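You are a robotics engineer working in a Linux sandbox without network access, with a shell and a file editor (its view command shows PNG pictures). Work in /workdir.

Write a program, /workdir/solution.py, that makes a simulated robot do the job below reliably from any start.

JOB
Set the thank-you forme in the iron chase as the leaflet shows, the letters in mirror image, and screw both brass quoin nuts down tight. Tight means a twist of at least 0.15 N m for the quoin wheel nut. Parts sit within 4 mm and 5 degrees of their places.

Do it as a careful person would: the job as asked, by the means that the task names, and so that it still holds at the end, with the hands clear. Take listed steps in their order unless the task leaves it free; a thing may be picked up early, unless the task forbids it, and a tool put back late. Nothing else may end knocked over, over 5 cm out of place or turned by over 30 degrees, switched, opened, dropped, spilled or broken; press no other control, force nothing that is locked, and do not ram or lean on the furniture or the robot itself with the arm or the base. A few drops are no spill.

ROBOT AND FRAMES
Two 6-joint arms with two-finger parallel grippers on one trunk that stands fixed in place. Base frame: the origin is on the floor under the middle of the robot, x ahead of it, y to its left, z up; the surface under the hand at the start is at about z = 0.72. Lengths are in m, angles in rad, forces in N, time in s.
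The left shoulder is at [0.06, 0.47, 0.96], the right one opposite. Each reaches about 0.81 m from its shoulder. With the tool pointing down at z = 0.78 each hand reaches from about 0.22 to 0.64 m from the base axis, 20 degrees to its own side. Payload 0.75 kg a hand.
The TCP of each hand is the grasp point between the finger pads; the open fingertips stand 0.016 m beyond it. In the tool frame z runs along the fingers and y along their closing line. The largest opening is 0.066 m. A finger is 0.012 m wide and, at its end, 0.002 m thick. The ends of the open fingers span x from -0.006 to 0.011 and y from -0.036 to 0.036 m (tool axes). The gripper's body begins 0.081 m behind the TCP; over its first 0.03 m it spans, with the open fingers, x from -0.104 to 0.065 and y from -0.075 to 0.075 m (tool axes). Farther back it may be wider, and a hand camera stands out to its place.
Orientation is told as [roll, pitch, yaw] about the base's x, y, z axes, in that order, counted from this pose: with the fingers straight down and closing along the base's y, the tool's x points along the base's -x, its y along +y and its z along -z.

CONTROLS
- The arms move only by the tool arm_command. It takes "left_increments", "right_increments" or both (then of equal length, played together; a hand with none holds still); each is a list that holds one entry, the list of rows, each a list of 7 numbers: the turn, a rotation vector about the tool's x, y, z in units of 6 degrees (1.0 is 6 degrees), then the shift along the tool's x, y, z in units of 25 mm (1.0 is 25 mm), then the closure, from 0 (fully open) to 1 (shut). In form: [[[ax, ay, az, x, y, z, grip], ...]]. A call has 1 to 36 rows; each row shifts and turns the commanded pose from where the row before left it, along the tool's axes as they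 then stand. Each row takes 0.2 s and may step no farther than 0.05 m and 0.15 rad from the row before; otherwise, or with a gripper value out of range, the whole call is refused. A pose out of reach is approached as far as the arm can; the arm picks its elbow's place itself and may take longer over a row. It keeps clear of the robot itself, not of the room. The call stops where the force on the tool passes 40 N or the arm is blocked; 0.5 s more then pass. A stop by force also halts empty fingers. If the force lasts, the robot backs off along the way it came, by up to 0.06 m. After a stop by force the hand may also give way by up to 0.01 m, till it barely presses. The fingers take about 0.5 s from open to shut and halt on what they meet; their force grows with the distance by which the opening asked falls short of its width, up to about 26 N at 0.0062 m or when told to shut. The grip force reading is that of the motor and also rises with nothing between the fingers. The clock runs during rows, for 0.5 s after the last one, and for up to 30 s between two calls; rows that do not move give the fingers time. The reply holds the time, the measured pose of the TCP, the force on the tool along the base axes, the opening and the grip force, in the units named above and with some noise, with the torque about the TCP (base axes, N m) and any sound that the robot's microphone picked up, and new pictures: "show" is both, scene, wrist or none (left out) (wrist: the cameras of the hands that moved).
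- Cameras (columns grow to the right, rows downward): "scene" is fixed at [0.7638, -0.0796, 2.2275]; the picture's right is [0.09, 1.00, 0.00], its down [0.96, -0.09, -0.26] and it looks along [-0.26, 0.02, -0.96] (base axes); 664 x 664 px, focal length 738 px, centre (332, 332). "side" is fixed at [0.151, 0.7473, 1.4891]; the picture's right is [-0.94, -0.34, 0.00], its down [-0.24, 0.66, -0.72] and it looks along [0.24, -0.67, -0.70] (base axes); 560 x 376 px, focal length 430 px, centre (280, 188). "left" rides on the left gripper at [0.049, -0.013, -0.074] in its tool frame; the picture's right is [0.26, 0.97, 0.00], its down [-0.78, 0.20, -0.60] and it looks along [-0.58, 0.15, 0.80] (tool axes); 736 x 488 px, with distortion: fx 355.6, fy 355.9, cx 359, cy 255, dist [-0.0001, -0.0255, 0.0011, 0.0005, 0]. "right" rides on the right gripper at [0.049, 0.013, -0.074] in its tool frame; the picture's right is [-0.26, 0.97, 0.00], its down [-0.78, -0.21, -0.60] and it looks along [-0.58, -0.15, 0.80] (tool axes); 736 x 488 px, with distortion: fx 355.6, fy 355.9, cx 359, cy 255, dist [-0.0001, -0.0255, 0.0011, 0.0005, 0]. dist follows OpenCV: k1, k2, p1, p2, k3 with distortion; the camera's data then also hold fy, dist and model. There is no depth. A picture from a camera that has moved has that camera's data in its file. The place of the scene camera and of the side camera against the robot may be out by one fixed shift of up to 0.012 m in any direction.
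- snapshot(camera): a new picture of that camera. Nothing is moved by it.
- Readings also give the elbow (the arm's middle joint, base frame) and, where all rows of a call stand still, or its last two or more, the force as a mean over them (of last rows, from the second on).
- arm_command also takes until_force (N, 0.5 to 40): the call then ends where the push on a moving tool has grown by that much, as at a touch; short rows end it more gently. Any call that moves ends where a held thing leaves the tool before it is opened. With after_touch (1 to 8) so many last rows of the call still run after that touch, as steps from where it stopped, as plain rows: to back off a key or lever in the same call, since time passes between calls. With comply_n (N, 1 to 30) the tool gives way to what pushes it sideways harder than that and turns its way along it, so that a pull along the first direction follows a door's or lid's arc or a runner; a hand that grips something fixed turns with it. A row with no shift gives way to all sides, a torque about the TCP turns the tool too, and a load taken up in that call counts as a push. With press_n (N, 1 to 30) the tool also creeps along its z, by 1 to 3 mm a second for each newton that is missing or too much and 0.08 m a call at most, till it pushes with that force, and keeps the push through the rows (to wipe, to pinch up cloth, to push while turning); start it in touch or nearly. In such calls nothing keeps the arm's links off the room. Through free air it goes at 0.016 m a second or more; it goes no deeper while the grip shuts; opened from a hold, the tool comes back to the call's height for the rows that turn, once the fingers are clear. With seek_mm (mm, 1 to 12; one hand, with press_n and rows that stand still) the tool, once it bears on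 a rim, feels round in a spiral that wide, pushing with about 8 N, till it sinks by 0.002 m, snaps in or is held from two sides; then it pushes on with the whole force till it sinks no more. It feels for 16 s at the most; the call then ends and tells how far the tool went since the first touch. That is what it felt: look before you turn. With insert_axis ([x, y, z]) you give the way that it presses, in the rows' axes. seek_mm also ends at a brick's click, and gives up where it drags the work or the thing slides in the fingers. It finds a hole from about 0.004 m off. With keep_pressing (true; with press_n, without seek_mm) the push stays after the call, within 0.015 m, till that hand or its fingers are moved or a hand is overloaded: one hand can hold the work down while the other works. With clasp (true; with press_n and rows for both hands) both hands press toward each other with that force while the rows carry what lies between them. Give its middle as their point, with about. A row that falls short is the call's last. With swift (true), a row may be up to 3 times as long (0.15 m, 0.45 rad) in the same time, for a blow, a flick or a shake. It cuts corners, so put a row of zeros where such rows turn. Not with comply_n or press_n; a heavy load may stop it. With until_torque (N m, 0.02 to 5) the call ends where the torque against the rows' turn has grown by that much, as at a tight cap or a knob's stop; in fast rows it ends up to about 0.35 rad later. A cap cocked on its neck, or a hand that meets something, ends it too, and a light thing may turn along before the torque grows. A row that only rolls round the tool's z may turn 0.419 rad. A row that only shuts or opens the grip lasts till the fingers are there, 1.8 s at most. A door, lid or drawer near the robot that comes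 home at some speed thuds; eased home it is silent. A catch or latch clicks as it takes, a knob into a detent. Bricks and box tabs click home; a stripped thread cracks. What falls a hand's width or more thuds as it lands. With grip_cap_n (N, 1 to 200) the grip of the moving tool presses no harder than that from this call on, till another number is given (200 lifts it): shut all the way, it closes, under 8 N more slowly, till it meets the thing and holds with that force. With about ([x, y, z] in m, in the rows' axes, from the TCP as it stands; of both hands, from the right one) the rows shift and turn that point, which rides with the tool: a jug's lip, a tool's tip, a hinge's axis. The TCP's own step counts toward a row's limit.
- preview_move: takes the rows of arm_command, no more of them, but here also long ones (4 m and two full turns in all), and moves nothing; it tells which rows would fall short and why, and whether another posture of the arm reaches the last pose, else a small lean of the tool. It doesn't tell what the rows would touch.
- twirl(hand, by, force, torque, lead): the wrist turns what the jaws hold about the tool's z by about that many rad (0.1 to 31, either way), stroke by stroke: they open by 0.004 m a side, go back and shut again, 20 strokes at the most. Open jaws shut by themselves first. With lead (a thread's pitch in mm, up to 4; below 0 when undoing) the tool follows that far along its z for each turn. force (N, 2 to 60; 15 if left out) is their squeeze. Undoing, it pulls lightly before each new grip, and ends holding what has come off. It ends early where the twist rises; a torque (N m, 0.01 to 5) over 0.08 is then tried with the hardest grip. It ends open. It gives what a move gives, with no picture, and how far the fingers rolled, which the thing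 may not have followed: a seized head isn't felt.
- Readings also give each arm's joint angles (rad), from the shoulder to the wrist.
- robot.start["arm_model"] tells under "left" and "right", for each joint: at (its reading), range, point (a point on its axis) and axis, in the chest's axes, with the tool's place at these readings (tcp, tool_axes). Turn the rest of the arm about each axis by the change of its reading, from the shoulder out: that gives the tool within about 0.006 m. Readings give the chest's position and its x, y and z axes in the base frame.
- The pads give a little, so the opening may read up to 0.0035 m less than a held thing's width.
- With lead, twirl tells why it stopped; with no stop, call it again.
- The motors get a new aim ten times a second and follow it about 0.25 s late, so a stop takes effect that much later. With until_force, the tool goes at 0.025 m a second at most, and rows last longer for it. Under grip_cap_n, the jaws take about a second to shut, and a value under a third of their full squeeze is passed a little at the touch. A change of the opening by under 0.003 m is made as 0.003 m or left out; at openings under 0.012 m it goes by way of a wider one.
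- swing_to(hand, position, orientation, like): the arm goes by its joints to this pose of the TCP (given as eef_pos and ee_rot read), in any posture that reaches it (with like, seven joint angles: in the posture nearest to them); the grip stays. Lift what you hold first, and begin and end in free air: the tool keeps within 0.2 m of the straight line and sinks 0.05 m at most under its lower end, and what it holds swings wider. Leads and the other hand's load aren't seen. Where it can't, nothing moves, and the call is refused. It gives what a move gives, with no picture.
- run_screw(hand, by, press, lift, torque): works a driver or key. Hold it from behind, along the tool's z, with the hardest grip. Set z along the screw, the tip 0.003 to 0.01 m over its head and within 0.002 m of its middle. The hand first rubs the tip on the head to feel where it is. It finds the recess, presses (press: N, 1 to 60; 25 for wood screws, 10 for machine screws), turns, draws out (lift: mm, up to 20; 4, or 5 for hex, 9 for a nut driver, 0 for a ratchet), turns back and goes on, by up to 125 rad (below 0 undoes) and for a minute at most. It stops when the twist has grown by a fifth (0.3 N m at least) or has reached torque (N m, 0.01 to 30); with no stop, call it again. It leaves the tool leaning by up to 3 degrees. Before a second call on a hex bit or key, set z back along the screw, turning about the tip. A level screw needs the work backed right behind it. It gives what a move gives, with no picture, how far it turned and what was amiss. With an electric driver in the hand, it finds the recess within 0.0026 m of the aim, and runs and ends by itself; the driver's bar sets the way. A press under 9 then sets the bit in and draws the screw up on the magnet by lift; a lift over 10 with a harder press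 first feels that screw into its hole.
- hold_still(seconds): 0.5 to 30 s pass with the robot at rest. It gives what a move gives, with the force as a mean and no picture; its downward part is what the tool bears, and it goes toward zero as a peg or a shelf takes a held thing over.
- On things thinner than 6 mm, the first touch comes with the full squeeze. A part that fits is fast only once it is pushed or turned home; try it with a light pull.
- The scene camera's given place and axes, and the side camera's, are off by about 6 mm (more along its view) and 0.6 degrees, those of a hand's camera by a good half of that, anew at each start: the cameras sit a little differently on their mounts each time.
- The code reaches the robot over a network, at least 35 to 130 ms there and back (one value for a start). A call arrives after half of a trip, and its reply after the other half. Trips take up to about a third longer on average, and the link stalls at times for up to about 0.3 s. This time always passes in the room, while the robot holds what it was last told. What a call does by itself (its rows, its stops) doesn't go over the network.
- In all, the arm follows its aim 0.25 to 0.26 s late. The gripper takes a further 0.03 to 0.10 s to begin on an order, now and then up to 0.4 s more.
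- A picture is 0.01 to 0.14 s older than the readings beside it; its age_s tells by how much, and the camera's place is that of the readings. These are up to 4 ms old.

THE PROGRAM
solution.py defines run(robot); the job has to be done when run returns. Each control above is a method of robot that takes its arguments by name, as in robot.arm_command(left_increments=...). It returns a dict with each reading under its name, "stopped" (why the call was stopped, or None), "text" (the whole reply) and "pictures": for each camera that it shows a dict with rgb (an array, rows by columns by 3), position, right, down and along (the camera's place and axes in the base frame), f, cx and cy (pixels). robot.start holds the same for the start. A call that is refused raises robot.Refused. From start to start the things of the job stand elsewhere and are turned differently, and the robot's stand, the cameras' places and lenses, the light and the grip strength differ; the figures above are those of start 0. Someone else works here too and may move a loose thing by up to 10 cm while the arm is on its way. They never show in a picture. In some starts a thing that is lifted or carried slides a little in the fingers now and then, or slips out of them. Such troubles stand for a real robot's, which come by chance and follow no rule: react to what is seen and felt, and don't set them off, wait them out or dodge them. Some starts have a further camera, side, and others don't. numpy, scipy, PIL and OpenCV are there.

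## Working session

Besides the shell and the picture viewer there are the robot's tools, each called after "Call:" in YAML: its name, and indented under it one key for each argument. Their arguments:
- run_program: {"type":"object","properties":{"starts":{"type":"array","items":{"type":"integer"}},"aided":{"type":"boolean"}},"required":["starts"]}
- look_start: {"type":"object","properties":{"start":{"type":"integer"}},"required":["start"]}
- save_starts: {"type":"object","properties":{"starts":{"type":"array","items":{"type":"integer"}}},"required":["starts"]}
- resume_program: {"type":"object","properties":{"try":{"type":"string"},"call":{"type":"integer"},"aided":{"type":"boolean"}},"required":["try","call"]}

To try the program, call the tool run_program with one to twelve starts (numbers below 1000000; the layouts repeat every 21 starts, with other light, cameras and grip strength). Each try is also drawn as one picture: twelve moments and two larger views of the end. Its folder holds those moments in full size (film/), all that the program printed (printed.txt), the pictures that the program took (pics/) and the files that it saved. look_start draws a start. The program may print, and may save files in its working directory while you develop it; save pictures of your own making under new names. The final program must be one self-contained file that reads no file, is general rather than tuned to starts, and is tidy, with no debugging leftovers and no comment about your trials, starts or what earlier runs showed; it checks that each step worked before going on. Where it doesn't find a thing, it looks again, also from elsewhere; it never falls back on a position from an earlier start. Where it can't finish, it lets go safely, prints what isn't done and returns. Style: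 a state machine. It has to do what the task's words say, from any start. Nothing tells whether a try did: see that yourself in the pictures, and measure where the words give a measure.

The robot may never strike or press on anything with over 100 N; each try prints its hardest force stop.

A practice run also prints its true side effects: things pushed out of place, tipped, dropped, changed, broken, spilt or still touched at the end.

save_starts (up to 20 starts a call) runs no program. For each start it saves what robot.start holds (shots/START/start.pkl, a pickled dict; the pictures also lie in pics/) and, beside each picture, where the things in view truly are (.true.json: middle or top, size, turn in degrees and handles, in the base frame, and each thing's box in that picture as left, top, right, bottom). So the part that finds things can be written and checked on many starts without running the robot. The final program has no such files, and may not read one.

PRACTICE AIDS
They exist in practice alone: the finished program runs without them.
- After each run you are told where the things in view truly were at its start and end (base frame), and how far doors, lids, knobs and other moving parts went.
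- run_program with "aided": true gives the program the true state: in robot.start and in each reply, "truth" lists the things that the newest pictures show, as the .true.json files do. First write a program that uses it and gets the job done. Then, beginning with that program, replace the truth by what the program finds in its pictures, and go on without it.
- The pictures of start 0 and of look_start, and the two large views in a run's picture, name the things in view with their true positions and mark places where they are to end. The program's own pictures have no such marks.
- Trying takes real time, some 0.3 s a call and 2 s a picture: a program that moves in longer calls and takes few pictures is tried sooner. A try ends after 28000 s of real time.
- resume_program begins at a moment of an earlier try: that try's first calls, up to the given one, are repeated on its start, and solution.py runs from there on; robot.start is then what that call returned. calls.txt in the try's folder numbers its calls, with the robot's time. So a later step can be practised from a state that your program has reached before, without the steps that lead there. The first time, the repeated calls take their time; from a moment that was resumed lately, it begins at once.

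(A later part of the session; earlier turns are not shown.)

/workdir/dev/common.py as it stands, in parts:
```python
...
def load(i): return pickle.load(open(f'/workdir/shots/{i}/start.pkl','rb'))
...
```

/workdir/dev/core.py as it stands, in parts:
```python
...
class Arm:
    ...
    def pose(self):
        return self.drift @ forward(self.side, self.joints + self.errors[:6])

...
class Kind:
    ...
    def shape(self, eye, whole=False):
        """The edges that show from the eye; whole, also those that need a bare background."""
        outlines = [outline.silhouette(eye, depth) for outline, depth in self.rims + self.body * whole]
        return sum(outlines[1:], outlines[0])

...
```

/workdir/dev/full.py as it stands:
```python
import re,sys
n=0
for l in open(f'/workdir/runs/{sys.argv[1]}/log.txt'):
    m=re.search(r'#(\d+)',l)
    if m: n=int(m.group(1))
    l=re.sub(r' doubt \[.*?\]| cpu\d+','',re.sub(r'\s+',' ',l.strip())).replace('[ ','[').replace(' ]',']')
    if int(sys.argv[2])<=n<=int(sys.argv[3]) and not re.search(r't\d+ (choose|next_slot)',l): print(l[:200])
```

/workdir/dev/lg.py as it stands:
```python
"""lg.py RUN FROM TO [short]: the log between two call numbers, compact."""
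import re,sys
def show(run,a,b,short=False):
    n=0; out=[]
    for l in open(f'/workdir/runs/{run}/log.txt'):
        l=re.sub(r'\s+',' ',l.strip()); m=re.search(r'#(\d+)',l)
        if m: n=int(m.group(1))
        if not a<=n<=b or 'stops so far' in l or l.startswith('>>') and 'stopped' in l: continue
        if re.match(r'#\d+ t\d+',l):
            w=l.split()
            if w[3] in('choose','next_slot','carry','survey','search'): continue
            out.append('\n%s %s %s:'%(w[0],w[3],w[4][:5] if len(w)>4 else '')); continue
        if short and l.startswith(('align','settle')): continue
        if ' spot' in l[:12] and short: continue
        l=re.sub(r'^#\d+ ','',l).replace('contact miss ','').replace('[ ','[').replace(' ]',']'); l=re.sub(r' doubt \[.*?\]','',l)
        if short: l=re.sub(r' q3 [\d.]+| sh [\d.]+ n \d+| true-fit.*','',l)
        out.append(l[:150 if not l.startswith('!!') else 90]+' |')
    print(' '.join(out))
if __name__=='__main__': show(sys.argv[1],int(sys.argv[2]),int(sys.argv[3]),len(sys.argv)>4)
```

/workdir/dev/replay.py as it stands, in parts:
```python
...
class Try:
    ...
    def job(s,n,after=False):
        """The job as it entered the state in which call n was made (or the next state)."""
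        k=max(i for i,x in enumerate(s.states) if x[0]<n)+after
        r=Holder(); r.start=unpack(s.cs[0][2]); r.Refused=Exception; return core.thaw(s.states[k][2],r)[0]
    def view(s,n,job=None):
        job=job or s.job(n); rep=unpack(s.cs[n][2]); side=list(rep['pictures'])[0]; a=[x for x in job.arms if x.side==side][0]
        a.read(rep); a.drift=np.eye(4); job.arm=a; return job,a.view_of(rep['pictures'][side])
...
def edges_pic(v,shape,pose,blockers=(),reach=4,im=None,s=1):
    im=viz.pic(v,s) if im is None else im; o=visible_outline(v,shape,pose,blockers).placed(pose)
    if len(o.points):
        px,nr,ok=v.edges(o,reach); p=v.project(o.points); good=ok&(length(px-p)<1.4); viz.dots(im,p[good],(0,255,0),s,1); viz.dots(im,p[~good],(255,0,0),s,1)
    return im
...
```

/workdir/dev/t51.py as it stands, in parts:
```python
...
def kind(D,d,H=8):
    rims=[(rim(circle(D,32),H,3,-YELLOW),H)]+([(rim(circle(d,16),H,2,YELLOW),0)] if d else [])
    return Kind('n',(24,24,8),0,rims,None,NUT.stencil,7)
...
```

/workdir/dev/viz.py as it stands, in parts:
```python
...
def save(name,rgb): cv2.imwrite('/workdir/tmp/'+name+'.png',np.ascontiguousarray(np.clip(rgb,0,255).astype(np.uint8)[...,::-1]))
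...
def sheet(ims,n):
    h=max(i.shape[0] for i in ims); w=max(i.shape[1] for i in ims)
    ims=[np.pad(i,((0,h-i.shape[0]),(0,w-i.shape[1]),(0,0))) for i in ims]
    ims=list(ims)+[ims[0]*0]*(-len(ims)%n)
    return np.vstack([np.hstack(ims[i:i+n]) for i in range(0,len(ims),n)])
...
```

Call:
run_program:
  starts: [2,6,9,10,11,13,18,19,16,17,25,35]
  aided: true

```text
start 2: the program ran to its end; ended at 2032 s after 987 calls; force stops 9, the hardest at 46 N; side effects: fm quoin0 is still touched; picture: runs/023_start2/film.png
truly, at the start (base frame, m): wood letter o block middle [0.481, 0.079, 0.732], turned 88.0 degrees; wood letter t block middle [0.479, 0.153, 0.732], turned 140.0 degrees; wood heart ornament middle [0.498, 0.221, 0.732], turned -123.0 degrees; wood letter n block middle [0.305, 0.004, 0.732], turned 45.0 degrees; wood letter u block middle [0.291, -0.093, 0.732], turned 159.0 degrees; wood letter k block middle [0.577, 0.307, 0.732], turned -21.0 degrees; wood letter a block middle [0.255, 0.291, 0.732], turned -143.0 degrees; wood heart ornament middle [0.59, 0.223, 0.732], turned -62.0 degrees; wood letter h block middle [0.644, 0.459, 0.732], turned -166.0 degrees; wood letter y block middle [0.517, 0.334, 0.732], turned 89.0 degrees; wide furniture block middle [0.304, -0.334, 0.727], turned -93.0 degrees; wide furniture block middle [0.586, -0.642, 0.727], turned 169.0 degrees; narrow furniture block middle [0.433, -0.513, 0.727], turned -93.0 degrees; narrow furniture block middle [0.369, -0.454, 0.727], turned -93.0 degrees; reglet strip middle [0.35, -0.596, 0.727], turned 150.0 degrees; quoin bar middle [0.479, -0.322, 0.727], turned 54.0 degrees
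truly, at the end (base frame, m): wood letter o block middle [0.467, -0.061, 0.738], turned 90.0 degrees; wood letter t block middle [0.521, -0.12, 0.738], turned -90.0 degrees; wood heart ornament middle [0.467, -0.003, 0.738], turned -90.0 degrees; wood letter n block middle [0.521, -0.031, 0.738], turned 90.0 degrees; wood letter u block middle [0.467, -0.031, 0.738], turned -90.0 degrees; wood letter k block middle [0.521, -0.002, 0.738], turned -90.0 degrees; wood letter a block middle [0.521, -0.062, 0.738], turned -90.0 degrees; wood heart ornament middle [0.467, -0.119, 0.738], turned -90.0 degrees; wood letter h block middle [0.521, -0.093, 0.738], turned -90.0 degrees; wood letter y block middle [0.467, -0.091, 0.738], turned -90.0 degrees; wide furniture block middle [0.433, -0.061, 0.733], turned -90.0 degrees; wide furniture block middle [0.556, -0.061, 0.733], turned -90.0 degrees; narrow furniture block middle [0.494, 0.019, 0.733], turned 90.0 degrees; narrow furniture block middle [0.494, -0.141, 0.733], turned 90.0 degrees; reglet strip middle [0.494, -0.061, 0.733], turned 90.0 degrees; quoin bar middle [0.265, -0.182, 0.735], turned 135.0 degrees
carry: stopped in row 12 (right hand): the held thing left the tool; the commanded pose is now the measured one
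recover: the quoin is not where it was
grasp: the part does not show under the hand
grasp: the part does not show under the hand
stage: something lies on the spot
stage: something lies on the spot
stage: something lies on the spot
stage: stopped in row 2 (right hand): the force on the tool passed its limit at 41 N (the readings are from after the stop); the commanded pose is now the measured one
stage: stopped in row 1 (right hand): the force on the tool passed its limit at 40 N (the readings are from after the stop); the commanded pose is now the measured one
stage: stopped in row 2 (right hand): the force on the tool passed its limit at 41 N (the readings are from after the stop); the commanded pose is now the measured one
stage: stopped in row 11 (right hand): the force on the tool passed its limit at 40 N (the readings are from after the stop); the commanded pose is now the measured one
stage: stopped in row 2 (right hand): the force on the tool passed its limit at 46 N (the readings are from after the stop); the commanded pose is now the measured one
stage: stopped in row 11 (right hand): the force on the tool passed its limit at 40 N (the readings are from after the stop); the commanded pose is now the measured one
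stage: stopped in row 11 (right hand): the force on the tool passed its limit at 40 N (the readings are from after the stop); the commanded pose is now the measured one
stage: stopped in row 11 (right hand): the force on the tool passed its limit at 40 N (the readings are from after the stop); the commanded pose is now the measured one
stage: stopped in row 11 (right hand): the force on the tool passed its limit at 40 N (the readings are from after the stop); the commanded pose is now the measured one
to do 3

start 6: the program ran to its end; ended at 2789 s after 1307 calls; force stops 0; side effects: none; picture: runs/023_start6/film.png
truly, at the start (base frame, m): wood letter o block middle [0.299, 0.109, 0.732], turned -95.0 degrees; wood letter t block middle [0.539, 0.281, 0.732], turned -125.0 degrees; wood heart ornament middle [0.376, 0.363, 0.732], turned -135.0 degrees; wood letter n block middle [0.397, 0.441, 0.732], turned -179.0 degrees; wood letter u block middle [0.635, 0.347, 0.732], turned 161.0 degrees; wood letter k block middle [0.626, 0.243, 0.732], turned -85.0 degrees; wood letter a block middle [0.286, 0.47, 0.732], turned -164.0 degrees; wood heart ornament middle [0.522, 0.208, 0.732], turned 46.0 degrees; wood letter h block middle [0.372, 0.224, 0.732], turned 11.0 degrees; wood letter y block middle [0.536, 0.476, 0.732], turned -167.0 degrees; wide furniture block middle [0.43, -0.324, 0.727], turned 96.0 degrees; wide furniture block middle [0.298, -0.039, 0.727], turned -83.0 degrees; narrow furniture block middle [0.431, -0.473, 0.727], turned 80.0 degrees; narrow furniture block middle [0.731, -0.394, 0.727], turned -59.0 degrees; reglet strip middle [0.712, -0.27, 0.727], turned -142.0 degrees; quoin bar middle [0.515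, -0.319, 0.727], turned -72.0 degrees
truly, at the end (base frame, m): wood letter o block middle [0.517, -0.011, 0.738], turned -90.0 degrees; wood letter t block middle [0.571, -0.07, 0.738], turned -90.0 degrees; wood heart ornament middle [0.517, 0.047, 0.738], turned -90.0 degrees; wood letter n block middle [0.571, 0.019, 0.738], turned -90.0 degrees; wood letter u block middle [0.517, 0.019, 0.738], turned -90.0 degrees; wood letter k block middle [0.571, 0.048, 0.738], turned -90.0 degrees; wood letter a block middle [0.571, -0.012, 0.738], turned -90.0 degrees; wood heart ornament middle [0.517, -0.069, 0.738], turned -90.0 degrees; wood letter h block middle [0.571, -0.043, 0.738], turned -90.0 degrees; wood letter y block middle [0.517, -0.041, 0.738], turned -90.0 degrees; wide furniture block middle [0.606, -0.011, 0.733], turned 90.0 degrees; wide furniture block middle [0.482, -0.011, 0.733], turned -90.0 degrees; narrow furniture block middle [0.544, 0.069, 0.733], turned 90.0 degrees; narrow furniture block middle [0.544, -0.091, 0.733], turned -90.0 degrees; reglet strip middle [0.544, -0.011, 0.733], turned -90.0 degrees; quoin bar middle [0.529, -0.114, 0.733], turned 0.0 degrees
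to do 0

start 9: the program ran to its end; ended at 2899 s after 1353 calls; force stops 0; side effects: none; picture: runs/023_start9/film.png
truly, at the start (base frame, m): wood letter o block middle [0.295, 0.27, 0.732], turned 157.0 degrees; wood letter t block middle [0.298, 0.04, 0.732], turned 173.0 degrees; wood heart ornament middle [0.478, 0.428, 0.732], turned 14.0 degrees; wood letter n block middle [0.335, -0.054, 0.732], turned 95.0 degrees; wood letter u block middle [0.309, 0.21, 0.732], turned -81.0 degrees; wood letter k block middle [0.445, 0.231, 0.732], turned 58.0 degrees; wood letter a block middle [0.469, 0.51, 0.732], turned 132.0 degrees; wood heart ornament middle [0.602, 0.253, 0.732], turned -172.0 degrees; wood letter h block middle [0.566, 0.4, 0.732], turned -130.0 degrees; wood letter y block middle [0.48, 0.165, 0.732], turned -76.0 degrees; wide furniture block middle [0.468, -0.276, 0.727], turned 76.0 degrees; wide furniture block middle [0.364, -0.175, 0.727], turned -74.0 degrees; narrow furniture block middle [0.243, -0.38, 0.727], turned 154.0 degrees; narrow furniture block middle [0.642, -0.43, 0.727], turned -97.0 degrees; reglet strip middle [0.391, -0.547, 0.727], turned 16.0 degrees; quoin bar middle [0.55, -0.268, 0.727], turned -89.0 degrees
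truly, at the end (base frame, m): wood letter o block middle [0.517, -0.011, 0.738], turned -90.0 degrees; wood letter t block middle [0.571, -0.07, 0.738], turned -90.0 degrees; wood heart ornament middle [0.517, 0.047, 0.738], turned -90.0 degrees; wood letter n block middle [0.571, 0.019, 0.738], turned 90.0 degrees; wood letter u block middle [0.517, 0.019, 0.738], turned -90.0 degrees; wood letter k block middle [0.571, 0.048, 0.738], turned -90.0 degrees; wood letter a block middle [0.571, -0.012, 0.738], turned -90.0 degrees; wood heart ornament middle [0.517, -0.069, 0.738], turned -90.0 degrees; wood letter h block middle [0.571, -0.043, 0.738], turned 90.0 degrees; wood letter y block middle [0.517, -0.041, 0.738], turned -90.0 degrees; wide furniture block middle [0.482, -0.011, 0.733], turned 90.0 degrees; wide furniture block middle [0.606, -0.011, 0.733], turned -90.0 degrees; narrow furniture block middle [0.544, 0.069, 0.733], turned -90.0 degrees; narrow furniture block middle [0.544, -0.091, 0.733], turned -90.0 degrees; reglet strip middle [0.544, -0.011, 0.733], turned -90.0 degrees; quoin bar middle [0.53, -0.114, 0.733], turned 0.0 degrees
nudge: the A is not where it was
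to do 0

start 10: the program ran to its end; ended at 2803 s after 1313 calls; force stops 0; side effects: none; picture: runs/023_start10/film.png
truly, at the start (base frame, m): wood letter o block middle [0.326, -0.151, 0.732], turned -106.0 degrees; wood letter t block middle [0.371, 0.271, 0.732], turned -116.0 degrees; wood heart ornament middle [0.456, 0.096, 0.732], turned 86.0 degrees; wood letter n block middle [0.372, -0.093, 0.732], turned -174.0 degrees; wood letter u block middle [0.271, 0.002, 0.732], turned 27.0 degrees; wood letter k block middle [0.357, 0.113, 0.732], turned 179.0 degrees; wood letter a block middle [0.565, 0.185, 0.732], turned -109.0 degrees; wood heart ornament middle [0.46, 0.186, 0.732], turned 35.0 degrees; wood letter h block middle [0.617, 0.389, 0.732], turned -104.0 degrees; wood letter y block middle [0.523, 0.336, 0.732], turned -116.0 degrees; wide furniture block middle [0.333, -0.353, 0.727], turned -97.0 degrees; wide furniture block middle [0.487, -0.371, 0.727], turned -66.0 degrees; narrow furniture block middle [0.396, -0.392, 0.727], turned -179.0 degrees; narrow furniture block middle [0.451, -0.575, 0.727], turned 130.0 degrees; reglet strip middle [0.358, -0.662, 0.727], turned 175.0 degrees; quoin bar middle [0.63, -0.472, 0.727], turned 34.0 degrees
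truly, at the end (base frame, m): wood letter o block middle [0.517, -0.111, 0.738], turned 90.0 degrees; wood letter t block middle [0.571, -0.17, 0.738], turned -90.0 degrees; wood heart ornament middle [0.517, -0.053, 0.738], turned -90.0 degrees; wood letter n block middle [0.571, -0.081, 0.738], turned 90.0 degrees; wood letter u block middle [0.517, -0.081, 0.738], turned -90.0 degrees; wood letter k block middle [0.571, -0.052, 0.738], turned -90.0 degrees; wood letter a block middle [0.571, -0.112, 0.738], turned -90.0 degrees; wood heart ornament middle [0.517, -0.169, 0.738], turned -90.0 degrees; wood letter h block middle [0.571, -0.143, 0.738], turned 90.0 degrees; wood letter y block middle [0.517, -0.141, 0.738], turned -90.0 degrees; wide furniture block middle [0.606, -0.111, 0.733], turned -90.0 degrees; wide furniture block middle [0.482, -0.111, 0.733], turned -90.0 degrees; narrow furniture block middle [0.544, -0.191, 0.733], turned 90.0 degrees; narrow furniture block middle [0.544, -0.031, 0.733], turned 90.0 degrees; reglet strip middle [0.544, -0.111, 0.733], turned 90.0 degrees; quoin bar middle [0.531, -0.215, 0.733], turned 0.0 degrees
to do 0

start 11: the program ran to its end; ended at 2632 s after 1265 calls; force stops 0; side effects: none; picture: runs/023_start11/film.png
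truly, at the start (base frame, m): wood letter o block middle [0.26, 0.053, 0.732], turned -44.0 degrees; wood letter t block middle [0.363, 0.567, 0.732], turned 178.0 degrees; wood heart ornament middle [0.572, 0.325, 0.732], turned -105.0 degrees; wood letter n block middle [0.302, 0.312, 0.732], turned -177.0 degrees; wood letter u block middle [0.48, 0.212, 0.732], turned 51.0 degrees; wood letter k block middle [0.481, 0.466, 0.732], turned -41.0 degrees; wood letter a block middle [0.298, 0.22, 0.732], turned 109.0 degrees; wood heart ornament middle [0.476, 0.291, 0.732], turned 80.0 degrees; wood letter h block middle [0.379, 0.343, 0.732], turned 94.0 degrees; wood letter y block middle [0.364, 0.212, 0.732], turned 127.0 degrees; wide furniture block middle [0.241, -0.053, 0.727], turned -177.0 degrees; wide furniture block middle [0.448, -0.268, 0.727], turned -71.0 degrees; narrow furniture block middle [0.29, -0.378, 0.727], turned 104.0 degrees; narrow furniture block middle [0.495, -0.373, 0.727], turned 92.0 degrees; reglet strip middle [0.654, -0.16, 0.727], turned 66.0 degrees; quoin bar middle [0.676, -0.378, 0.727], turned -11.0 degrees
truly, at the end (base frame, m): wood letter o block middle [0.467, 0.039, 0.738], turned 90.0 degrees; wood letter t block middle [0.521, -0.02, 0.738], turned -90.0 degrees; wood heart ornament middle [0.467, 0.097, 0.738], turned -90.0 degrees; wood letter n block middle [0.521, 0.069, 0.738], turned -90.0 degrees; wood letter u block middle [0.467, 0.069, 0.738], turned -90.0 degrees; wood letter k block middle [0.521, 0.098, 0.738], turned -90.0 degrees; wood letter a block middle [0.521, 0.038, 0.738], turned -90.0 degrees; wood heart ornament middle [0.467, -0.019, 0.738], turned -90.0 degrees; wood letter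 h block middle [0.521, 0.007, 0.738], turned 90.0 degrees; wood letter y block middle [0.467, 0.009, 0.738], turned -90.0 degrees; wide furniture block middle [0.556, 0.039, 0.733], turned -90.0 degrees; wide furniture block middle [0.433, 0.039, 0.733], turned -90.0 degrees; narrow furniture block middle [0.493, 0.119, 0.733], turned -90.0 degrees; narrow furniture block middle [0.494, -0.041, 0.733], turned 90.0 degrees; reglet strip middle [0.494, 0.039, 0.733], turned 90.0 degrees; quoin bar middle [0.48, -0.064, 0.733], turned 0.0 degrees
nudge: the wide furniture is not where it was
start_nut: the part has turned in the fingers
to do 0

start 13: the program ran to its end; ended at 2749 s after 1342 calls; force stops 1, the hardest at 40 N; side effects: none; picture: runs/023_start13/film.png
truly, at the start (base frame, m): wood letter o block middle [0.364, 0.301, 0.732], turned -60.0 degrees; wood letter t block middle [0.467, 0.378, 0.732], turned -40.0 degrees; wood heart ornament middle [0.393, 0.521, 0.732], turned 138.0 degrees; wood letter n block middle [0.538, 0.44, 0.732], turned 87.0 degrees; wood letter u block middle [0.295, 0.302, 0.732], turned 49.0 degrees; wood letter k block middle [0.31, 0.134, 0.732], turned -15.0 degrees; wood letter a block middle [0.56, 0.365, 0.732], turned -96.0 degrees; wood heart ornament middle [0.208, 0.344, 0.732], turned 140.0 degrees; wood letter h block middle [0.407, 0.219, 0.732], turned 121.0 degrees; wood letter y block middle [0.476, 0.608, 0.732], turned -87.0 degrees; wide furniture block middle [0.22, -0.042, 0.727], turned 168.0 degrees; wide furniture block middle [0.349, -0.21, 0.727], turned -119.0 degrees; narrow furniture block middle [0.384, -0.406, 0.727], turned -86.0 degrees; narrow furniture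 block middle [0.282, -0.503, 0.727], turned 60.0 degrees; reglet strip middle [0.294, -0.336, 0.727], turned 18.0 degrees; quoin bar middle [0.584, -0.155, 0.727], turned 11.0 degrees
truly, at the end (base frame, m): wood letter o block middle [0.467, 0.039, 0.738], turned -90.0 degrees; wood letter t block middle [0.521, -0.02, 0.738], turned -90.0 degrees; wood heart ornament middle [0.467, -0.019, 0.738], turned -90.0 degrees; wood letter n block middle [0.521, 0.069, 0.738], turned 90.0 degrees; wood letter u block middle [0.467, 0.069, 0.738], turned -90.0 degrees; wood letter k block middle [0.521, 0.098, 0.738], turned -90.0 degrees; wood letter a block middle [0.521, 0.038, 0.738], turned -90.0 degrees; wood heart ornament middle [0.467, 0.097, 0.738], turned -90.0 degrees; wood letter h block middle [0.521, 0.007, 0.738], turned 90.0 degrees; wood letter y block middle [0.467, 0.009, 0.738], turned -90.0 degrees; wide furniture block middle [0.433, 0.039, 0.733], turned 90.0 degrees; wide furniture block middle [0.556, 0.039, 0.733], turned -90.0 degrees; narrow furniture block middle [0.494, -0.041, 0.733], turned -90.0 degrees; narrow furniture block middle [0.494, 0.119, 0.733], turned -90.0 degrees; reglet strip middle [0.494, 0.039, 0.733], turned -90.0 degrees; quoin bar middle [0.404, 0.038, 0.733], turned 90.0 degrees
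grasp: the part does not show under the hand
grasp: stopped in row 6 (right hand): the held thing left the tool; the commanded pose is now the measured one
recover: the narrow furniture is not where it was
carry: stopped in row 16 (right hand): the held thing left the tool; the commanded pose is now the measured one
recover: the quoin is not where it was
sink_quoin: the quoin does not go in beside the forme
start_nut: stopped in row 5 (left hand): the force on the tool passed its limit at 40 N (the readings are from after the stop); the commanded pose is now the measured one
to do 0

start 18: the program ran to its end; ended at 2837 s after 1264 calls; force stops 1, the hardest at 40 N; side effects: none; picture: runs/023_start18/film.png
truly, at the start (base frame, m): wood letter o block middle [0.399, 0.478, 0.732], turned 152.0 degrees; wood letter t block middle [0.327, 0.069, 0.732], turned -49.0 degrees; wood heart ornament middle [0.542, 0.17, 0.732], turned -117.0 degrees; wood letter n block middle [0.532, 0.451, 0.732], turned 91.0 degrees; wood letter u block middle [0.407, 0.213, 0.732], turned -51.0 degrees; wood letter k block middle [0.481, 0.189, 0.732], turned -12.0 degrees; wood letter a block middle [0.576, 0.231, 0.732], turned -117.0 degrees; wood heart ornament middle [0.539, 0.362, 0.732], turned 160.0 degrees; wood letter h block middle [0.214, 0.39, 0.732], turned -180.0 degrees; wood letter y block middle [0.33, 0.232, 0.732], turned -97.0 degrees; wide furniture block middle [0.334, -0.338, 0.727], turned -102.0 degrees; wide furniture block middle [0.453, -0.349, 0.727], turned 144.0 degrees; narrow furniture block middle [0.415, -0.485, 0.727], turned -82.0 degrees; narrow furniture block middle [0.444, -0.539, 0.727], turned -85.0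 degrees; reglet strip middle [0.273, -0.132, 0.727], turned 151.0 degrees; quoin bar middle [0.437, -0.615, 0.727], turned 19.0 degrees
truly, at the end (base frame, m): wood letter o block middle [0.467, -0.061, 0.738], turned 90.0 degrees; wood letter t block middle [0.521, -0.12, 0.738], turned -90.0 degrees; wood heart ornament middle [0.467, -0.003, 0.738], turned -90.0 degrees; wood letter n block middle [0.521, -0.031, 0.738], turned 90.0 degrees; wood letter u block middle [0.467, -0.031, 0.738], turned -90.0 degrees; wood letter k block middle [0.521, -0.002, 0.738], turned -90.0 degrees; wood letter a block middle [0.521, -0.062, 0.738], turned -90.0 degrees; wood heart ornament middle [0.467, -0.119, 0.738], turned -90.0 degrees; wood letter h block middle [0.521, -0.093, 0.738], turned 90.0 degrees; wood letter y block middle [0.467, -0.091, 0.738], turned -90.0 degrees; wide furniture block middle [0.556, -0.061, 0.733], turned -90.0 degrees; wide furniture block middle [0.433, -0.061, 0.733], turned 90.0 degrees; narrow furniture block middle [0.494, 0.019, 0.733], turned 90.0 degrees; narrow furniture block middle [0.494, -0.141, 0.733], turned -90.0 degrees; reglet strip middle [0.494, -0.061, 0.733], turned -90.0 degrees; quoin bar middle [0.479, -0.164, 0.733], turned 0.0 degrees
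start_nut: stopped in row 5 (right hand): the force on the tool passed its limit at 40 N (the readings are from after the stop); the commanded pose is now the measured one
to do 0

start 19: the program ran to its end; ended at 2823 s after 1360 calls; force stops 0; side effects: none; picture: runs/023_start19/film.png
truly, at the start (base frame, m): wood letter o block middle [0.293, 0.081, 0.732], turned -146.0 degrees; wood letter t block middle [0.354, 0.074, 0.732], turned -18.0 degrees; wood heart ornament middle [0.375, 0.159, 0.732], turned -139.0 degrees; wood letter n block middle [0.372, 0.278, 0.732], turned -75.0 degrees; wood letter u block middle [0.642, 0.483, 0.732], turned -79.0 degrees; wood letter k block middle [0.448, 0.177, 0.732], turned 26.0 degrees; wood letter a block middle [0.532, 0.366, 0.732], turned 40.0 degrees; wood heart ornament middle [0.419, 0.503, 0.732], turned 131.0 degrees; wood letter h block middle [0.354, 0.502, 0.732], turned 158.0 degrees; wood letter y block middle [0.49, 0.271, 0.732], turned 48.0 degrees; wide furniture block middle [0.297, -0.14, 0.727], turned 104.0 degrees; wide furniture block middle [0.534, -0.286, 0.727], turned -92.0 degrees; narrow furniture block middle [0.606, -0.456, 0.727], turned -93.0 degrees; narrow furniture block middle [0.617, -0.559, 0.727], turned 127.0 degrees; reglet strip middle [0.519, -0.397, 0.727], turned -14.0 degrees; quoin bar middle [0.343, -0.385, 0.727], turned -116.0 degrees
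truly, at the end (base frame, m): wood letter o block middle [0.517, -0.011, 0.738], turned 90.0 degrees; wood letter t block middle [0.571, -0.07, 0.738], turned -90.0 degrees; wood heart ornament middle [0.517, 0.047, 0.738], turned -90.0 degrees; wood letter n block middle [0.571, 0.019, 0.738], turned -90.0 degrees; wood letter u block middle [0.517, 0.019, 0.738], turned -90.0 degrees; wood letter k block middle [0.571, 0.048, 0.738], turned -90.0 degrees; wood letter a block middle [0.571, -0.012, 0.738], turned -90.0 degrees; wood heart ornament middle [0.517, -0.069, 0.738], turned -90.0 degrees; wood letter h block middle [0.571, -0.043, 0.738], turned 90.0 degrees; wood letter y block middle [0.517, -0.041, 0.738], turned -90.0 degrees; wide furniture block middle [0.606, -0.011, 0.733], turned 90.0 degrees; wide furniture block middle [0.483, -0.011, 0.733], turned -90.0 degrees; narrow furniture block middle [0.543, 0.069, 0.733], turned 90.0 degrees; narrow furniture block middle [0.544, -0.091, 0.733], turned -90.0 degrees; reglet strip middle [0.544, -0.011, 0.733], turned -90.0 degrees; quoin bar middle [0.529, -0.114, 0.733], turned -180.0 degrees
grasp: the part does not show under the hand
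set_down: the part has turned in the fingers
to do 0

start 16: the program ran to its end; ended at 2777 s after 1321 calls; force stops 0; side effects: none; picture: runs/023_start16/film.png
truly, at the start (base frame, m): wood letter o block middle [0.51, 0.41, 0.732], turned -91.0 degrees; wood letter t block middle [0.389, 0.226, 0.732], turned -22.0 degrees; wood heart ornament middle [0.465, 0.159, 0.732], turned -78.0 degrees; wood letter n block middle [0.318, -0.069, 0.732], turned -146.0 degrees; wood letter u block middle [0.305, 0.277, 0.732], turned -87.0 degrees; wood letter k block middle [0.304, 0.091, 0.732], turned -17.0 degrees; wood letter a block middle [0.281, 0.021, 0.732], turned 76.0 degrees; wood heart ornament middle [0.296, 0.381, 0.732], turned -79.0 degrees; wood letter h block middle [0.374, 0.137, 0.732], turned 12.0 degrees; wood letter y block middle [0.695, 0.418, 0.732], turned -76.0 degrees; wide furniture block middle [0.412, -0.251, 0.727], turned 50.0 degrees; wide furniture block middle [0.672, -0.321, 0.727], turned -42.0 degrees; narrow furniture block middle [0.562, -0.437, 0.727], turned -118.0 degrees; narrow furniture block middle [0.524, -0.555, 0.727], turned 116.0 degrees; reglet strip middle [0.327, -0.405, 0.727], turned -8.0 degrees; quoin bar middle [0.311, -0.148, 0.727], turned -2.0 degrees
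truly, at the end (base frame, m): wood letter o block middle [0.517, -0.011, 0.738], turned -90.0 degrees; wood letter t block middle [0.571, -0.07, 0.738], turned -90.0 degrees; wood heart ornament middle [0.517, 0.047, 0.738], turned -90.0 degrees; wood letter n block middle [0.571, 0.019, 0.738], turned -90.0 degrees; wood letter u block middle [0.517, 0.019, 0.738], turned -90.0 degrees; wood letter k block middle [0.571, 0.048, 0.738], turned -90.0 degrees; wood letter a block middle [0.571, -0.012, 0.738], turned -90.0 degrees; wood heart ornament middle [0.517, -0.069, 0.738], turned -90.0 degrees; wood letter h block middle [0.571, -0.043, 0.738], turned -90.0 degrees; wood letter y block middle [0.517, -0.041, 0.738], turned -90.0 degrees; wide furniture block middle [0.606, -0.011, 0.733], turned 90.0 degrees; wide furniture block middle [0.482, -0.011, 0.733], turned 90.0 degrees; narrow furniture block middle [0.544, 0.069, 0.733], turned -90.0 degrees; narrow furniture block middle [0.544, -0.091, 0.733], turned -90.0 degrees; reglet strip middle [0.544, -0.011, 0.733], turned -90.0 degrees; quoin bar middle [0.53, -0.114, 0.733], turned 0.0 degrees
to do 0

start 17: the program ran to its end; ended at 2701 s after 1266 calls; force stops 0; side effects: none; picture: runs/023_start17/film.png
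truly, at the start (base frame, m): wood letter o block middle [0.522, 0.371, 0.732], turned 4.0 degrees; wood letter t block middle [0.467, 0.176, 0.732], turned -3.0 degrees; wood heart ornament middle [0.306, 0.089, 0.732], turned -99.0 degrees; wood letter n block middle [0.523, 0.287, 0.732], turned -71.0 degrees; wood letter u block middle [0.297, -0.026, 0.732], turned 70.0 degrees; wood letter k block middle [0.607, 0.367, 0.732], turned 6.0 degrees; wood letter a block middle [0.567, 0.216, 0.732], turned -118.0 degrees; wood heart ornament middle [0.318, 0.171, 0.732], turned 116.0 degrees; wood letter h block middle [0.401, 0.182, 0.732], turned 133.0 degrees; wood letter y block middle [0.274, 0.456, 0.732], turned 127.0 degrees; wide furniture block middle [0.263, -0.142, 0.727], turned 35.0 degrees; wide furniture block middle [0.365, -0.305, 0.727], turned -157.0 degrees; narrow furniture block middle [0.583, -0.488, 0.727], turned -57.0 degrees; narrow furniture block middle [0.397, -0.517, 0.727], turned 15.0 degrees; reglet strip middle [0.626, -0.389, 0.727], turned 14.0 degrees; quoin bar middle [0.508, -0.32, 0.727], turned -91.0 degrees
truly, at the end (base frame, m): wood letter o block middle [0.467, -0.061, 0.738], turned 90.0 degrees; wood letter t block middle [0.521, -0.12, 0.738], turned -90.0 degrees; wood heart ornament middle [0.467, -0.119, 0.738], turned -90.0 degrees; wood letter n block middle [0.521, -0.031, 0.738], turned -90.0 degrees; wood letter u block middle [0.467, -0.031, 0.738], turned -90.0 degrees; wood letter k block middle [0.521, -0.002, 0.738], turned -90.0 degrees; wood letter a block middle [0.521, -0.062, 0.738], turned -90.0 degrees; wood heart ornament middle [0.467, -0.003, 0.738], turned -90.0 degrees; wood letter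 h block middle [0.521, -0.093, 0.738], turned -90.0 degrees; wood letter y block middle [0.467, -0.091, 0.738], turned -90.0 degrees; wide furniture block middle [0.433, -0.061, 0.733], turned -90.0 degrees; wide furniture block middle [0.556, -0.061, 0.733], turned 90.0 degrees; narrow furniture block middle [0.494, 0.019, 0.733], turned -90.0 degrees; narrow furniture block middle [0.494, -0.141, 0.733], turned -90.0 degrees; reglet strip middle [0.494, -0.061, 0.733], turned -90.0 degrees; quoin bar middle [0.479, -0.164, 0.733], turned -180.0 degrees
grasp: the part has turned in the fingers
to do 0

start 25: the program ran to its end; ended at 2827 s after 1344 calls; force stops 0; side effects: none; picture: runs/023_start25/film.png
truly, at the start (base frame, m): wood letter o block middle [0.329, -0.01, 0.732], turned -111.0 degrees; wood letter t block middle [0.201, 0.087, 0.732], turned 93.0 degrees; wood heart ornament middle [0.53, 0.239, 0.732], turned 120.0 degrees; wood letter n block middle [0.465, 0.365, 0.732], turned -143.0 degrees; wood letter u block middle [0.317, 0.061, 0.732], turned 152.0 degrees; wood letter k block middle [0.468, 0.434, 0.732], turned -69.0 degrees; wood letter a block middle [0.312, 0.303, 0.732], turned -58.0 degrees; wood heart ornament middle [0.621, 0.236, 0.732], turned 6.0 degrees; wood letter h block middle [0.323, 0.413, 0.732], turned -58.0 degrees; wood letter y block middle [0.649, 0.426, 0.732], turned -180.0 degrees; wide furniture block middle [0.298, -0.288, 0.727], turned -59.0 degrees; wide furniture block middle [0.435, -0.325, 0.727], turned -89.0 degrees; narrow furniture block middle [0.348, -0.511, 0.727], turned 88.0 degrees; narrow furniture block middle [0.354, -0.568, 0.727], turned 87.0 degrees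; reglet strip middle [0.468, -0.623, 0.727], turned 0.0 degrees; quoin bar middle [0.307, -0.413, 0.727], turned -166.0 degrees
truly, at the end (base frame, m): wood letter o block middle [0.467, -0.061, 0.738], turned 90.0 degrees; wood letter t block middle [0.521, -0.12, 0.738], turned -90.0 degrees; wood heart ornament middle [0.467, -0.119, 0.738], turned -90.0 degrees; wood letter n block middle [0.521, -0.031, 0.738], turned 90.0 degrees; wood letter u block middle [0.467, -0.031, 0.738], turned -90.0 degrees; wood letter k block middle [0.521, -0.002, 0.738], turned -90.0 degrees; wood letter a block middle [0.521, -0.062, 0.738], turned -90.0 degrees; wood heart ornament middle [0.467, -0.003, 0.738], turned -90.0 degrees; wood letter h block middle [0.521, -0.093, 0.738], turned -90.0 degrees; wood letter y block middle [0.467, -0.091, 0.738], turned -90.0 degrees; wide furniture block middle [0.556, -0.061, 0.733], turned -90.0 degrees; wide furniture block middle [0.432, -0.061, 0.733], turned -90.0 degrees; narrow furniture block middle [0.494, 0.019, 0.733], turned -90.0 degrees; narrow furniture block middle [0.494, -0.141, 0.733], turned -90.0 degrees; reglet strip middle [0.494, -0.061, 0.733], turned 90.0 degrees; quoin bar middle [0.479, -0.164, 0.733], turned 180.0 degrees
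to do 0

start 35: the program ran to its end; ended at 4408 s after 1932 calls; force stops 0; side effects: none; picture: runs/023_start35/film.png
truly, at the start (base frame, m): wood letter o block middle [0.552, 0.336, 0.732], turned 29.0 degrees; wood letter t block middle [0.604, 0.266, 0.732], turned -62.0 degrees; wood heart ornament middle [0.416, 0.172, 0.732], turned -92.0 degrees; wood letter n block middle [0.374, 0.107, 0.732], turned -37.0 degrees; wood letter u block middle [0.421, 0.443, 0.732], turned 144.0 degrees; wood letter k block middle [0.538, 0.427, 0.732], turned -33.0 degrees; wood letter a block middle [0.368, 0.356, 0.732], turned -178.0 degrees; wood heart ornament middle [0.567, 0.186, 0.732], turned -24.0 degrees; wood letter h block middle [0.305, 0.291, 0.732], turned -131.0 degrees; wood letter y block middle [0.304, 0.123, 0.732], turned 88.0 degrees; wide furniture block middle [0.335, -0.593, 0.727], turned -51.0 degrees; wide furniture block middle [0.419, -0.355, 0.727], turned 45.0 degrees; narrow furniture block middle [0.488, -0.49, 0.727], turned -90.0 degrees; narrow furniture block middle [0.485, -0.447, 0.727], turned -86.0 degrees; reglet strip middle [0.325, -0.317, 0.727], turned 93.0 degrees; quoin bar middle [0.519, -0.329, 0.727], turned -98.0 degrees
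truly, at the end (base frame, m): wood letter o block middle [0.467, -0.061, 0.738], turned -90.0 degrees; wood letter t block middle [0.521, -0.12, 0.738], turned -90.0 degrees; wood heart ornament middle [0.467, -0.119, 0.738], turned -90.0 degrees; wood letter n block middle [0.521, -0.031, 0.738], turned -90.0 degrees; wood letter u block middle [0.467, -0.031, 0.738], turned -90.0 degrees; wood letter k block middle [0.521, -0.002, 0.738], turned -90.0 degrees; wood letter a block middle [0.521, -0.062, 0.738], turned -90.0 degrees; wood heart ornament middle [0.467, -0.003, 0.738], turned -90.0 degrees; wood letter h block middle [0.521, -0.093, 0.738], turned 90.0 degrees; wood letter y block middle [0.467, -0.091, 0.738], turned -90.0 degrees; wide furniture block middle [0.432, -0.061, 0.733], turned 90.0 degrees; wide furniture block middle [0.556, -0.061, 0.733], turned 90.0 degrees; narrow furniture block middle [0.494, 0.019, 0.733], turned -90.0 degrees; narrow furniture block middle [0.494, -0.141, 0.733], turned 90.0 degrees; reglet strip middle [0.494, -0.061, 0.733], turned 90.0 degrees; quoin bar middle [0.405, -0.062, 0.733], turned -90.0 degrees
grasp: the nut is not where it was
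start_nut: the nut is not where it was
start_nut: stopped in row 16 (left hand): the held thing left the tool; the commanded pose is now the measured one
recover: the nut is not where it was
to do 1
```

```bash
cd /workdir/dev; grep -n '!!' ../runs/023_start2/log.txt | cut -c1-70 | head -8; python lg.py 023_start2 815 935 s | cut -c1-520 | head -40
```

```text
771:!! #847 carry: stopped in row 12 (right hand): the held thing left
773:!! #849 recover: the quoin is not where it was
812:!! #886 grasp: the part does not show under the hand
820:!! #895 grasp: the part does not show under the hand
839:!! #915 stage: something lies on the spot
847:!! #922 stage: something lies on the spot
855:!! #929 stage: something lies on the spot
863:!! #936 stage: stopped in row 2 (right hand): the force on the too
near narrow furniture moved [-0.4 7.6 -0.2 0. -0. -1.3] | near narrow furniture moved [-0.6 -1.2 -0.2 -0. -0. -1.3] | push dir -0 gaps [5. -0.5] right tilt 14 open 0 stroke 15.0 | [-0.1 -0.1 -0.7] F [-5.4 -6.3 3.9] tq -0.05 op 0.0 | [-3.1 0.1 -1.4] F [-7.2 -6.7 4.3] tq -0.06 op 0.0 | [0.5 1.5 1.5] F [6.5 8.1 -4.7] tq -0.05 op 0.0 | 
#821 nudge narro: near narrow furniture moved [7.5 -0.3 -0. 0. 0. -0.4] | near narrow furniture moved [0.2 -0.3 0. 0. -0. -0.3] | 
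#823 review quoin: near narrow furniture moved [-0.1 1.2 0. 0. 0. 0.1] | near narrow furniture moved [0.4 0. -0. 0. -0. 0.1] | near wide furniture moved [-0.5 -0.2 0. 0. -0. -0.1] | near wide furniture moved [-0.1 -0.1 0. 0. -0. 0.] | near K moved [0.1 0.1 -0. -0. 0. 0.2] | near K moved [0.3 0.3 -0. -0. 0. 0.3] | near N moved [-0.2 1.4 0. 0. -0. 0.] | near N moved [0.3 0.1 0. 0. 0. 0.1] | near A moved [0. 0.1 0. -0. -0. 0.] | near A moved [0.1 -0.2 -0. -0. -0. 0.1] | near H moved [0.3 0.1 -0. -0. 0. 0.1] | near H m
#826 nudge narro: near narrow furniture moved [-0. 0. 0. -0. -0. -0.9] | near narrow furniture moved [0. -0. -0. 0. 0. 0.] | 
#831 nudge regle: near reglet moved [-0.1 0.8 -0. -0. -0. 0.1] | push dir -0 gaps [2.8 -0.2] NONE | 
#833 inspect quoin: 
#836 grasp quoin: plan awk 0.0 right tilt 0 tip [0. 0. 6.5] w 26 gap [0. 0.] 401.2 -61.9 734.5 89.8d | near quoin moved [-0.1 -0.3 0.1 -0. 0. 0.1] | [-1.7 -0.6 -1.3] F [-7.5 -1.8 4.1] tq -0.05 op 38.0 | in hand [0.1 -0. 0.1 -0. 0.1 -0.] open 25.7 | in hand [-0. 0. 0. 0. -0. -0.] open 25.7 | delivery gap [0. 0.] 401.2 -61.9 735.8 89.8d | !! #847 carry: stopped in row 12 (right hand): the held thing left the tool; the commanded | 
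#847 recover quoin: !! #849 recover: the quoin is not where it was | 
#849 recover quoin: 
#855 inspect quoin: 
#858 grasp quoin: plan awk 1.6 right tilt 19 tip [1.4 0. 8.1] w 26 gap [0. 0.] 401.2 -61.9 734.5 89.8d | near quoin moved [0.2 -0. 0. -0. 0. 0.1] | [1.4 -0.3 -0.7] F [5.6 0.6 2.2] tq 0.02 op 37.7 | in hand [-0.2 -0. -0.2 0. 0. -0.] open 25.7 | in hand [0.1 0. -0.1 0. -0.7 -0.] open 25.7 | delivery gap [0. 0.] 401.2 -61.9 735.8 89.8d | 
#869 seat_quoin quoin: in hand [0. 0. -0. 0. -0.1 -0.] open 25.7 | [1.4 1.3 3.5] F [-1.6 -0.8 7.2] tq 0.03 op 25.7 | 
#873 sink_quoin quoin: [-1.1 -1.2 -1.9] F [-5.7 -4.6 0.7] tq -0.04 op 25.7 | [0.8 0.6 0.5] F [-2.3 -1.8 2.1] tq 0.02 op 25.7 | in hand [-0.1 0. 0.1 -0. 0.1 0.] open 25.7 | 
#878 check_quoin quoin: near quoin moved [-0.4 -0.2 0.2 -0. -0. -0.1] | 
#880 inspect quoin: 
#883 grasp quoin: plan awk 3.1 right tilt 6 tip [0.4 0. 7.] w 26 gap [0. 0.] 475.9 -163.7 734.5 -0.2d | near quoin moved [6.1 -1.8 0. -0. 0. -1.1] | !! #886 grasp: the part does not show under the hand | 
#886 recover quoin: 
#889 inspect quoin: 
#892 grasp quoin: plan awk 3.0 right tilt 0 tip [0. 0. 6.5] w 26 gap [0. 0.] 475.9 -163.7 734.5 -0.2d | near quoin moved [-4. 4. 0. 0. 0. 2.3] | !! #895 grasp: the part does not show under the hand | 
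#895 recover quoin: 
#898 inspect quoin: 
#901 grasp quoin: plan awk 7.3 right tilt 19 tip [1.4 -0. 8.1] w 26 gap [0. 0.] 475.9 -163.7 734.5 -0.2d | near quoin moved [0. 0.3 0. 0. -0. 0.3] | [0.3 -0.5 0.5] F [-5.2 -1.8 3.9] tq 0.04 op 37.7 | in hand [-1.9 1.1 15.5 -1.7 8.9 -0.1] open 26.0 | in hand [0.1 0. 0.3 -0. -0.1 0.] open 26.0 | delivery staged 279.0 0.0 720.0 90.0d | 
#912 stage quoin: in hand [-0.2 -0. -0. -0.1 0. -0.] open 26.0 | [0.3 2.4 8.8] F [-5.5 -11.9 17.2] tq 0.11 op 26.0 | [0.5 2.8 10.2] F [-2.4 -4.4 21.1] tq 0.11 op 26.0 | !! #915 stage: something lies on the spot | 
#915 recover quoin: delivery staged 327.0 0.0 720.0 90.0d | 
#919 stage quoin: in hand [-0. -0. 0.1 -0. 0.1 0.] open 26.0 | [1.7 1.8 8.9] F [-6.6 -11.9 15.9] tq 0.11 op 26.0 | [2.9 3.4 10.5] F [-5.4 -10.4 16.2] tq 0.05 op 26.0 | !! #922 stage: something lies on the spot | 
#922 recover quoin: delivery staged 263.0 -120.0 720.0 135.0d | 
#926 stage quoin: in hand [0.1 -0. 0. -0. -0. 0.] open 26.0 | [1. 0.2 8.8] F [-7.8 -14.3 25.4] tq 0.03 op 26.0 | [1. 0.3 10.2] F [-7.3 -15. 29.1] tq 0.03 op 26.0 | !! #929 stage: something lies on the spot | 
#929 recover quoin: delivery staged 263.0 -180.0 720.0 135.0d | 
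#933 stage quoin: in hand [0. -0. -0. -0. -0. 0.] open 26.0 | [0.1 -1.2 8.4] F [-9.9 -15.5 34.1] tq 0.03 op 26.1 |
```

```bash
cd /workdir/dev; export OMP_NUM_THREADS=1 OPENBLAS_NUM_THREADS=1; python full.py 023_start2 901 915 | cut -c1-200; cat > t77.py <<'EOF'
from replay import *
from core import *
T=Try(sys.argv[1]); ims=[]
for n in map(int,sys.argv[2:]):
    j,v=T.view(n); im=viz.pic(v,1); a=j.arm
    j2=T.job(n,True); a2=[x for x in j2.arms if x.side==a.side][0]
    if a2.load: im=edges_pic(v,lambda e:a2.load.kind.shape(e,True),a.pose@a2.in_hand,im=im)
    cv2.putText(im,str(n),(5,20),0,.7,(255,255,0),2); ims.append(im)
viz.save('a',viz.sheet(ims,2))
EOF
python t77.py 023_start2 886 895 904 909 911 913
```

```text
#901 spot quo:0.59 edge -707
#901 t1900 grasp quoin
plan awk 7.3 right tilt 19 tip [1.4 -0. 8.1] w 26 gap [0. 0.] 475.9 -163.7 734.5 -0.2d
#904 near quoin sh 0.50 n 60 moved [0. 0.3 0. 0. -0. 0.3] true-fit [4.8 1.8] z-0.0 0.1d
settle 1.7 -> 1.7 in 0
#906 contact miss [0.3 -0.5 0.5] F [-5.2 -1.8 3.9] tq 0.04 op 37.7 q3 1.88
settle 0.8 -> 0.8 in 0
#908 in hand sh 0.81 n 81 [-1.9 1.1 15.5 -1.7 8.9 -0.1] open 26.0 true-fit [2.9 0.2] z-15.4 -0.1d
#910 in hand sh 0.77 n 77 [0.1 0. 0.3 -0. -0.1 0.] open 26.0 true-fit [3.5 0.6] z-14.9 -0.1d
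#910 t1915 carry quoin
delivery staged 279.0 0.0 720.0 90.0d
#912 t1920 stage quoin
#913 in hand sh 0.77 n 77 [-0.2 -0. -0. -0.1 0. -0.] open 26.0 true-fit [2.6 -1.1] z-3.6 0.0d
#914 contact miss [0.3 2.4 8.8] F [-5.5 -11.9 17.2] tq 0.11 op 26.0 q3 1.52
#915 contact miss [0.5 2.8 10.2] F [-2.4 -4.4 21.1] tq 0.11 op 26.0 q3 1.53
!! #915 stage: something lies on the spot
#915 t1924 recover quoinTraceback (most recent call last):
  File "/workdir/dev/t77.py", line 5, in <module>
    j,v=T.view(n); im=viz.pic(v,1); a=j.arm
        ~~~~~~^^^
  File "/workdir/dev/replay.py", line 18, in view
    job=job or s.job(n); rep=unpack(s.cs[n][2]); side=list(rep['pictures'])[0]; a=[x for x in job.arms if x.side==side][0]
                                                      ~~~~~~~~~~~~~~~~~~~~~^^^
IndexError: list index out of range
```

View /workdir/tmp/a.png

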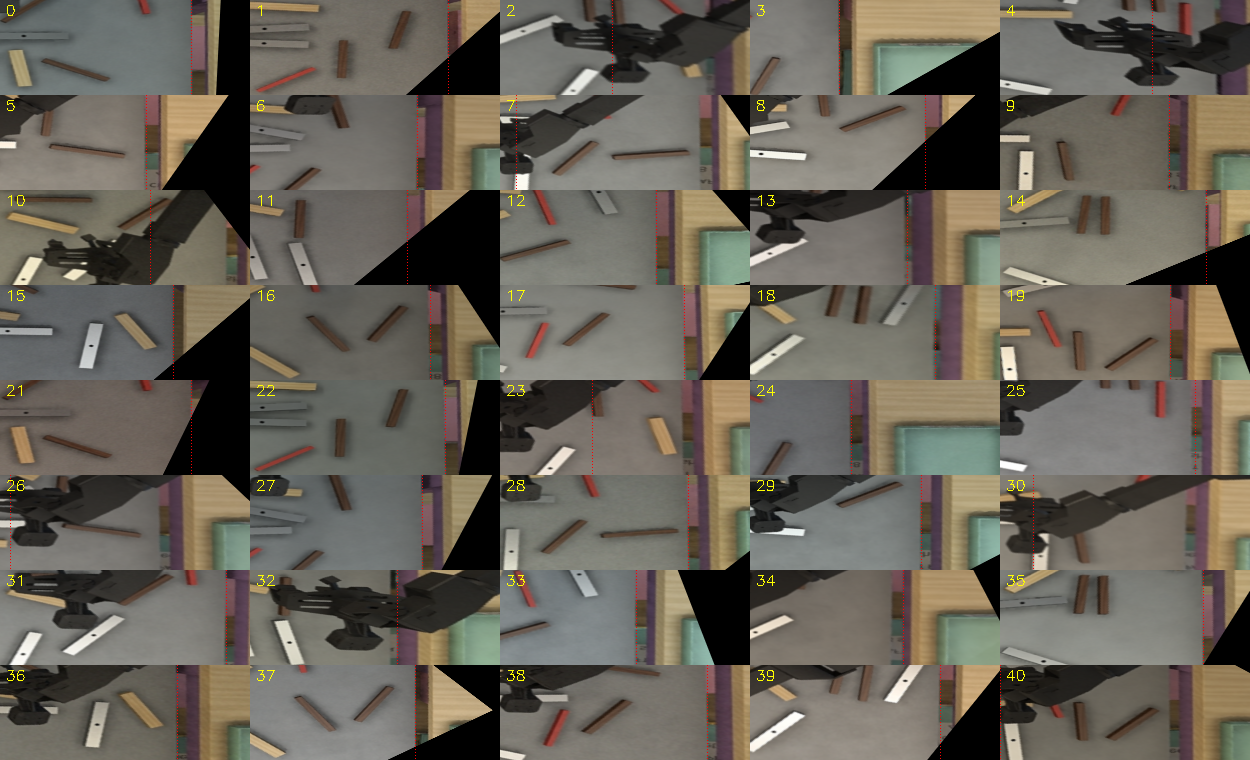

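```bash
cd /workdir/dev; export OMP_NUM_THREADS=1 OPENBLAS_NUM_THREADS=1; python t77.py 023_start2 883 886 904 908; grep -h "spot" ../runs/023_start2/log.txt | tail -7 | cut -c1-150
```

```text
   #858 spot quo:1.00 edge -707
   #883 spot quo:0.67 edge -707
   #892 spot quo:0.41 edge -707
   #901 spot quo:0.59 edge -707
!! #915 stage: something lies on the spot
!! #922 stage: something lies on the spot
!! #929 stage: something lies on the spot
```

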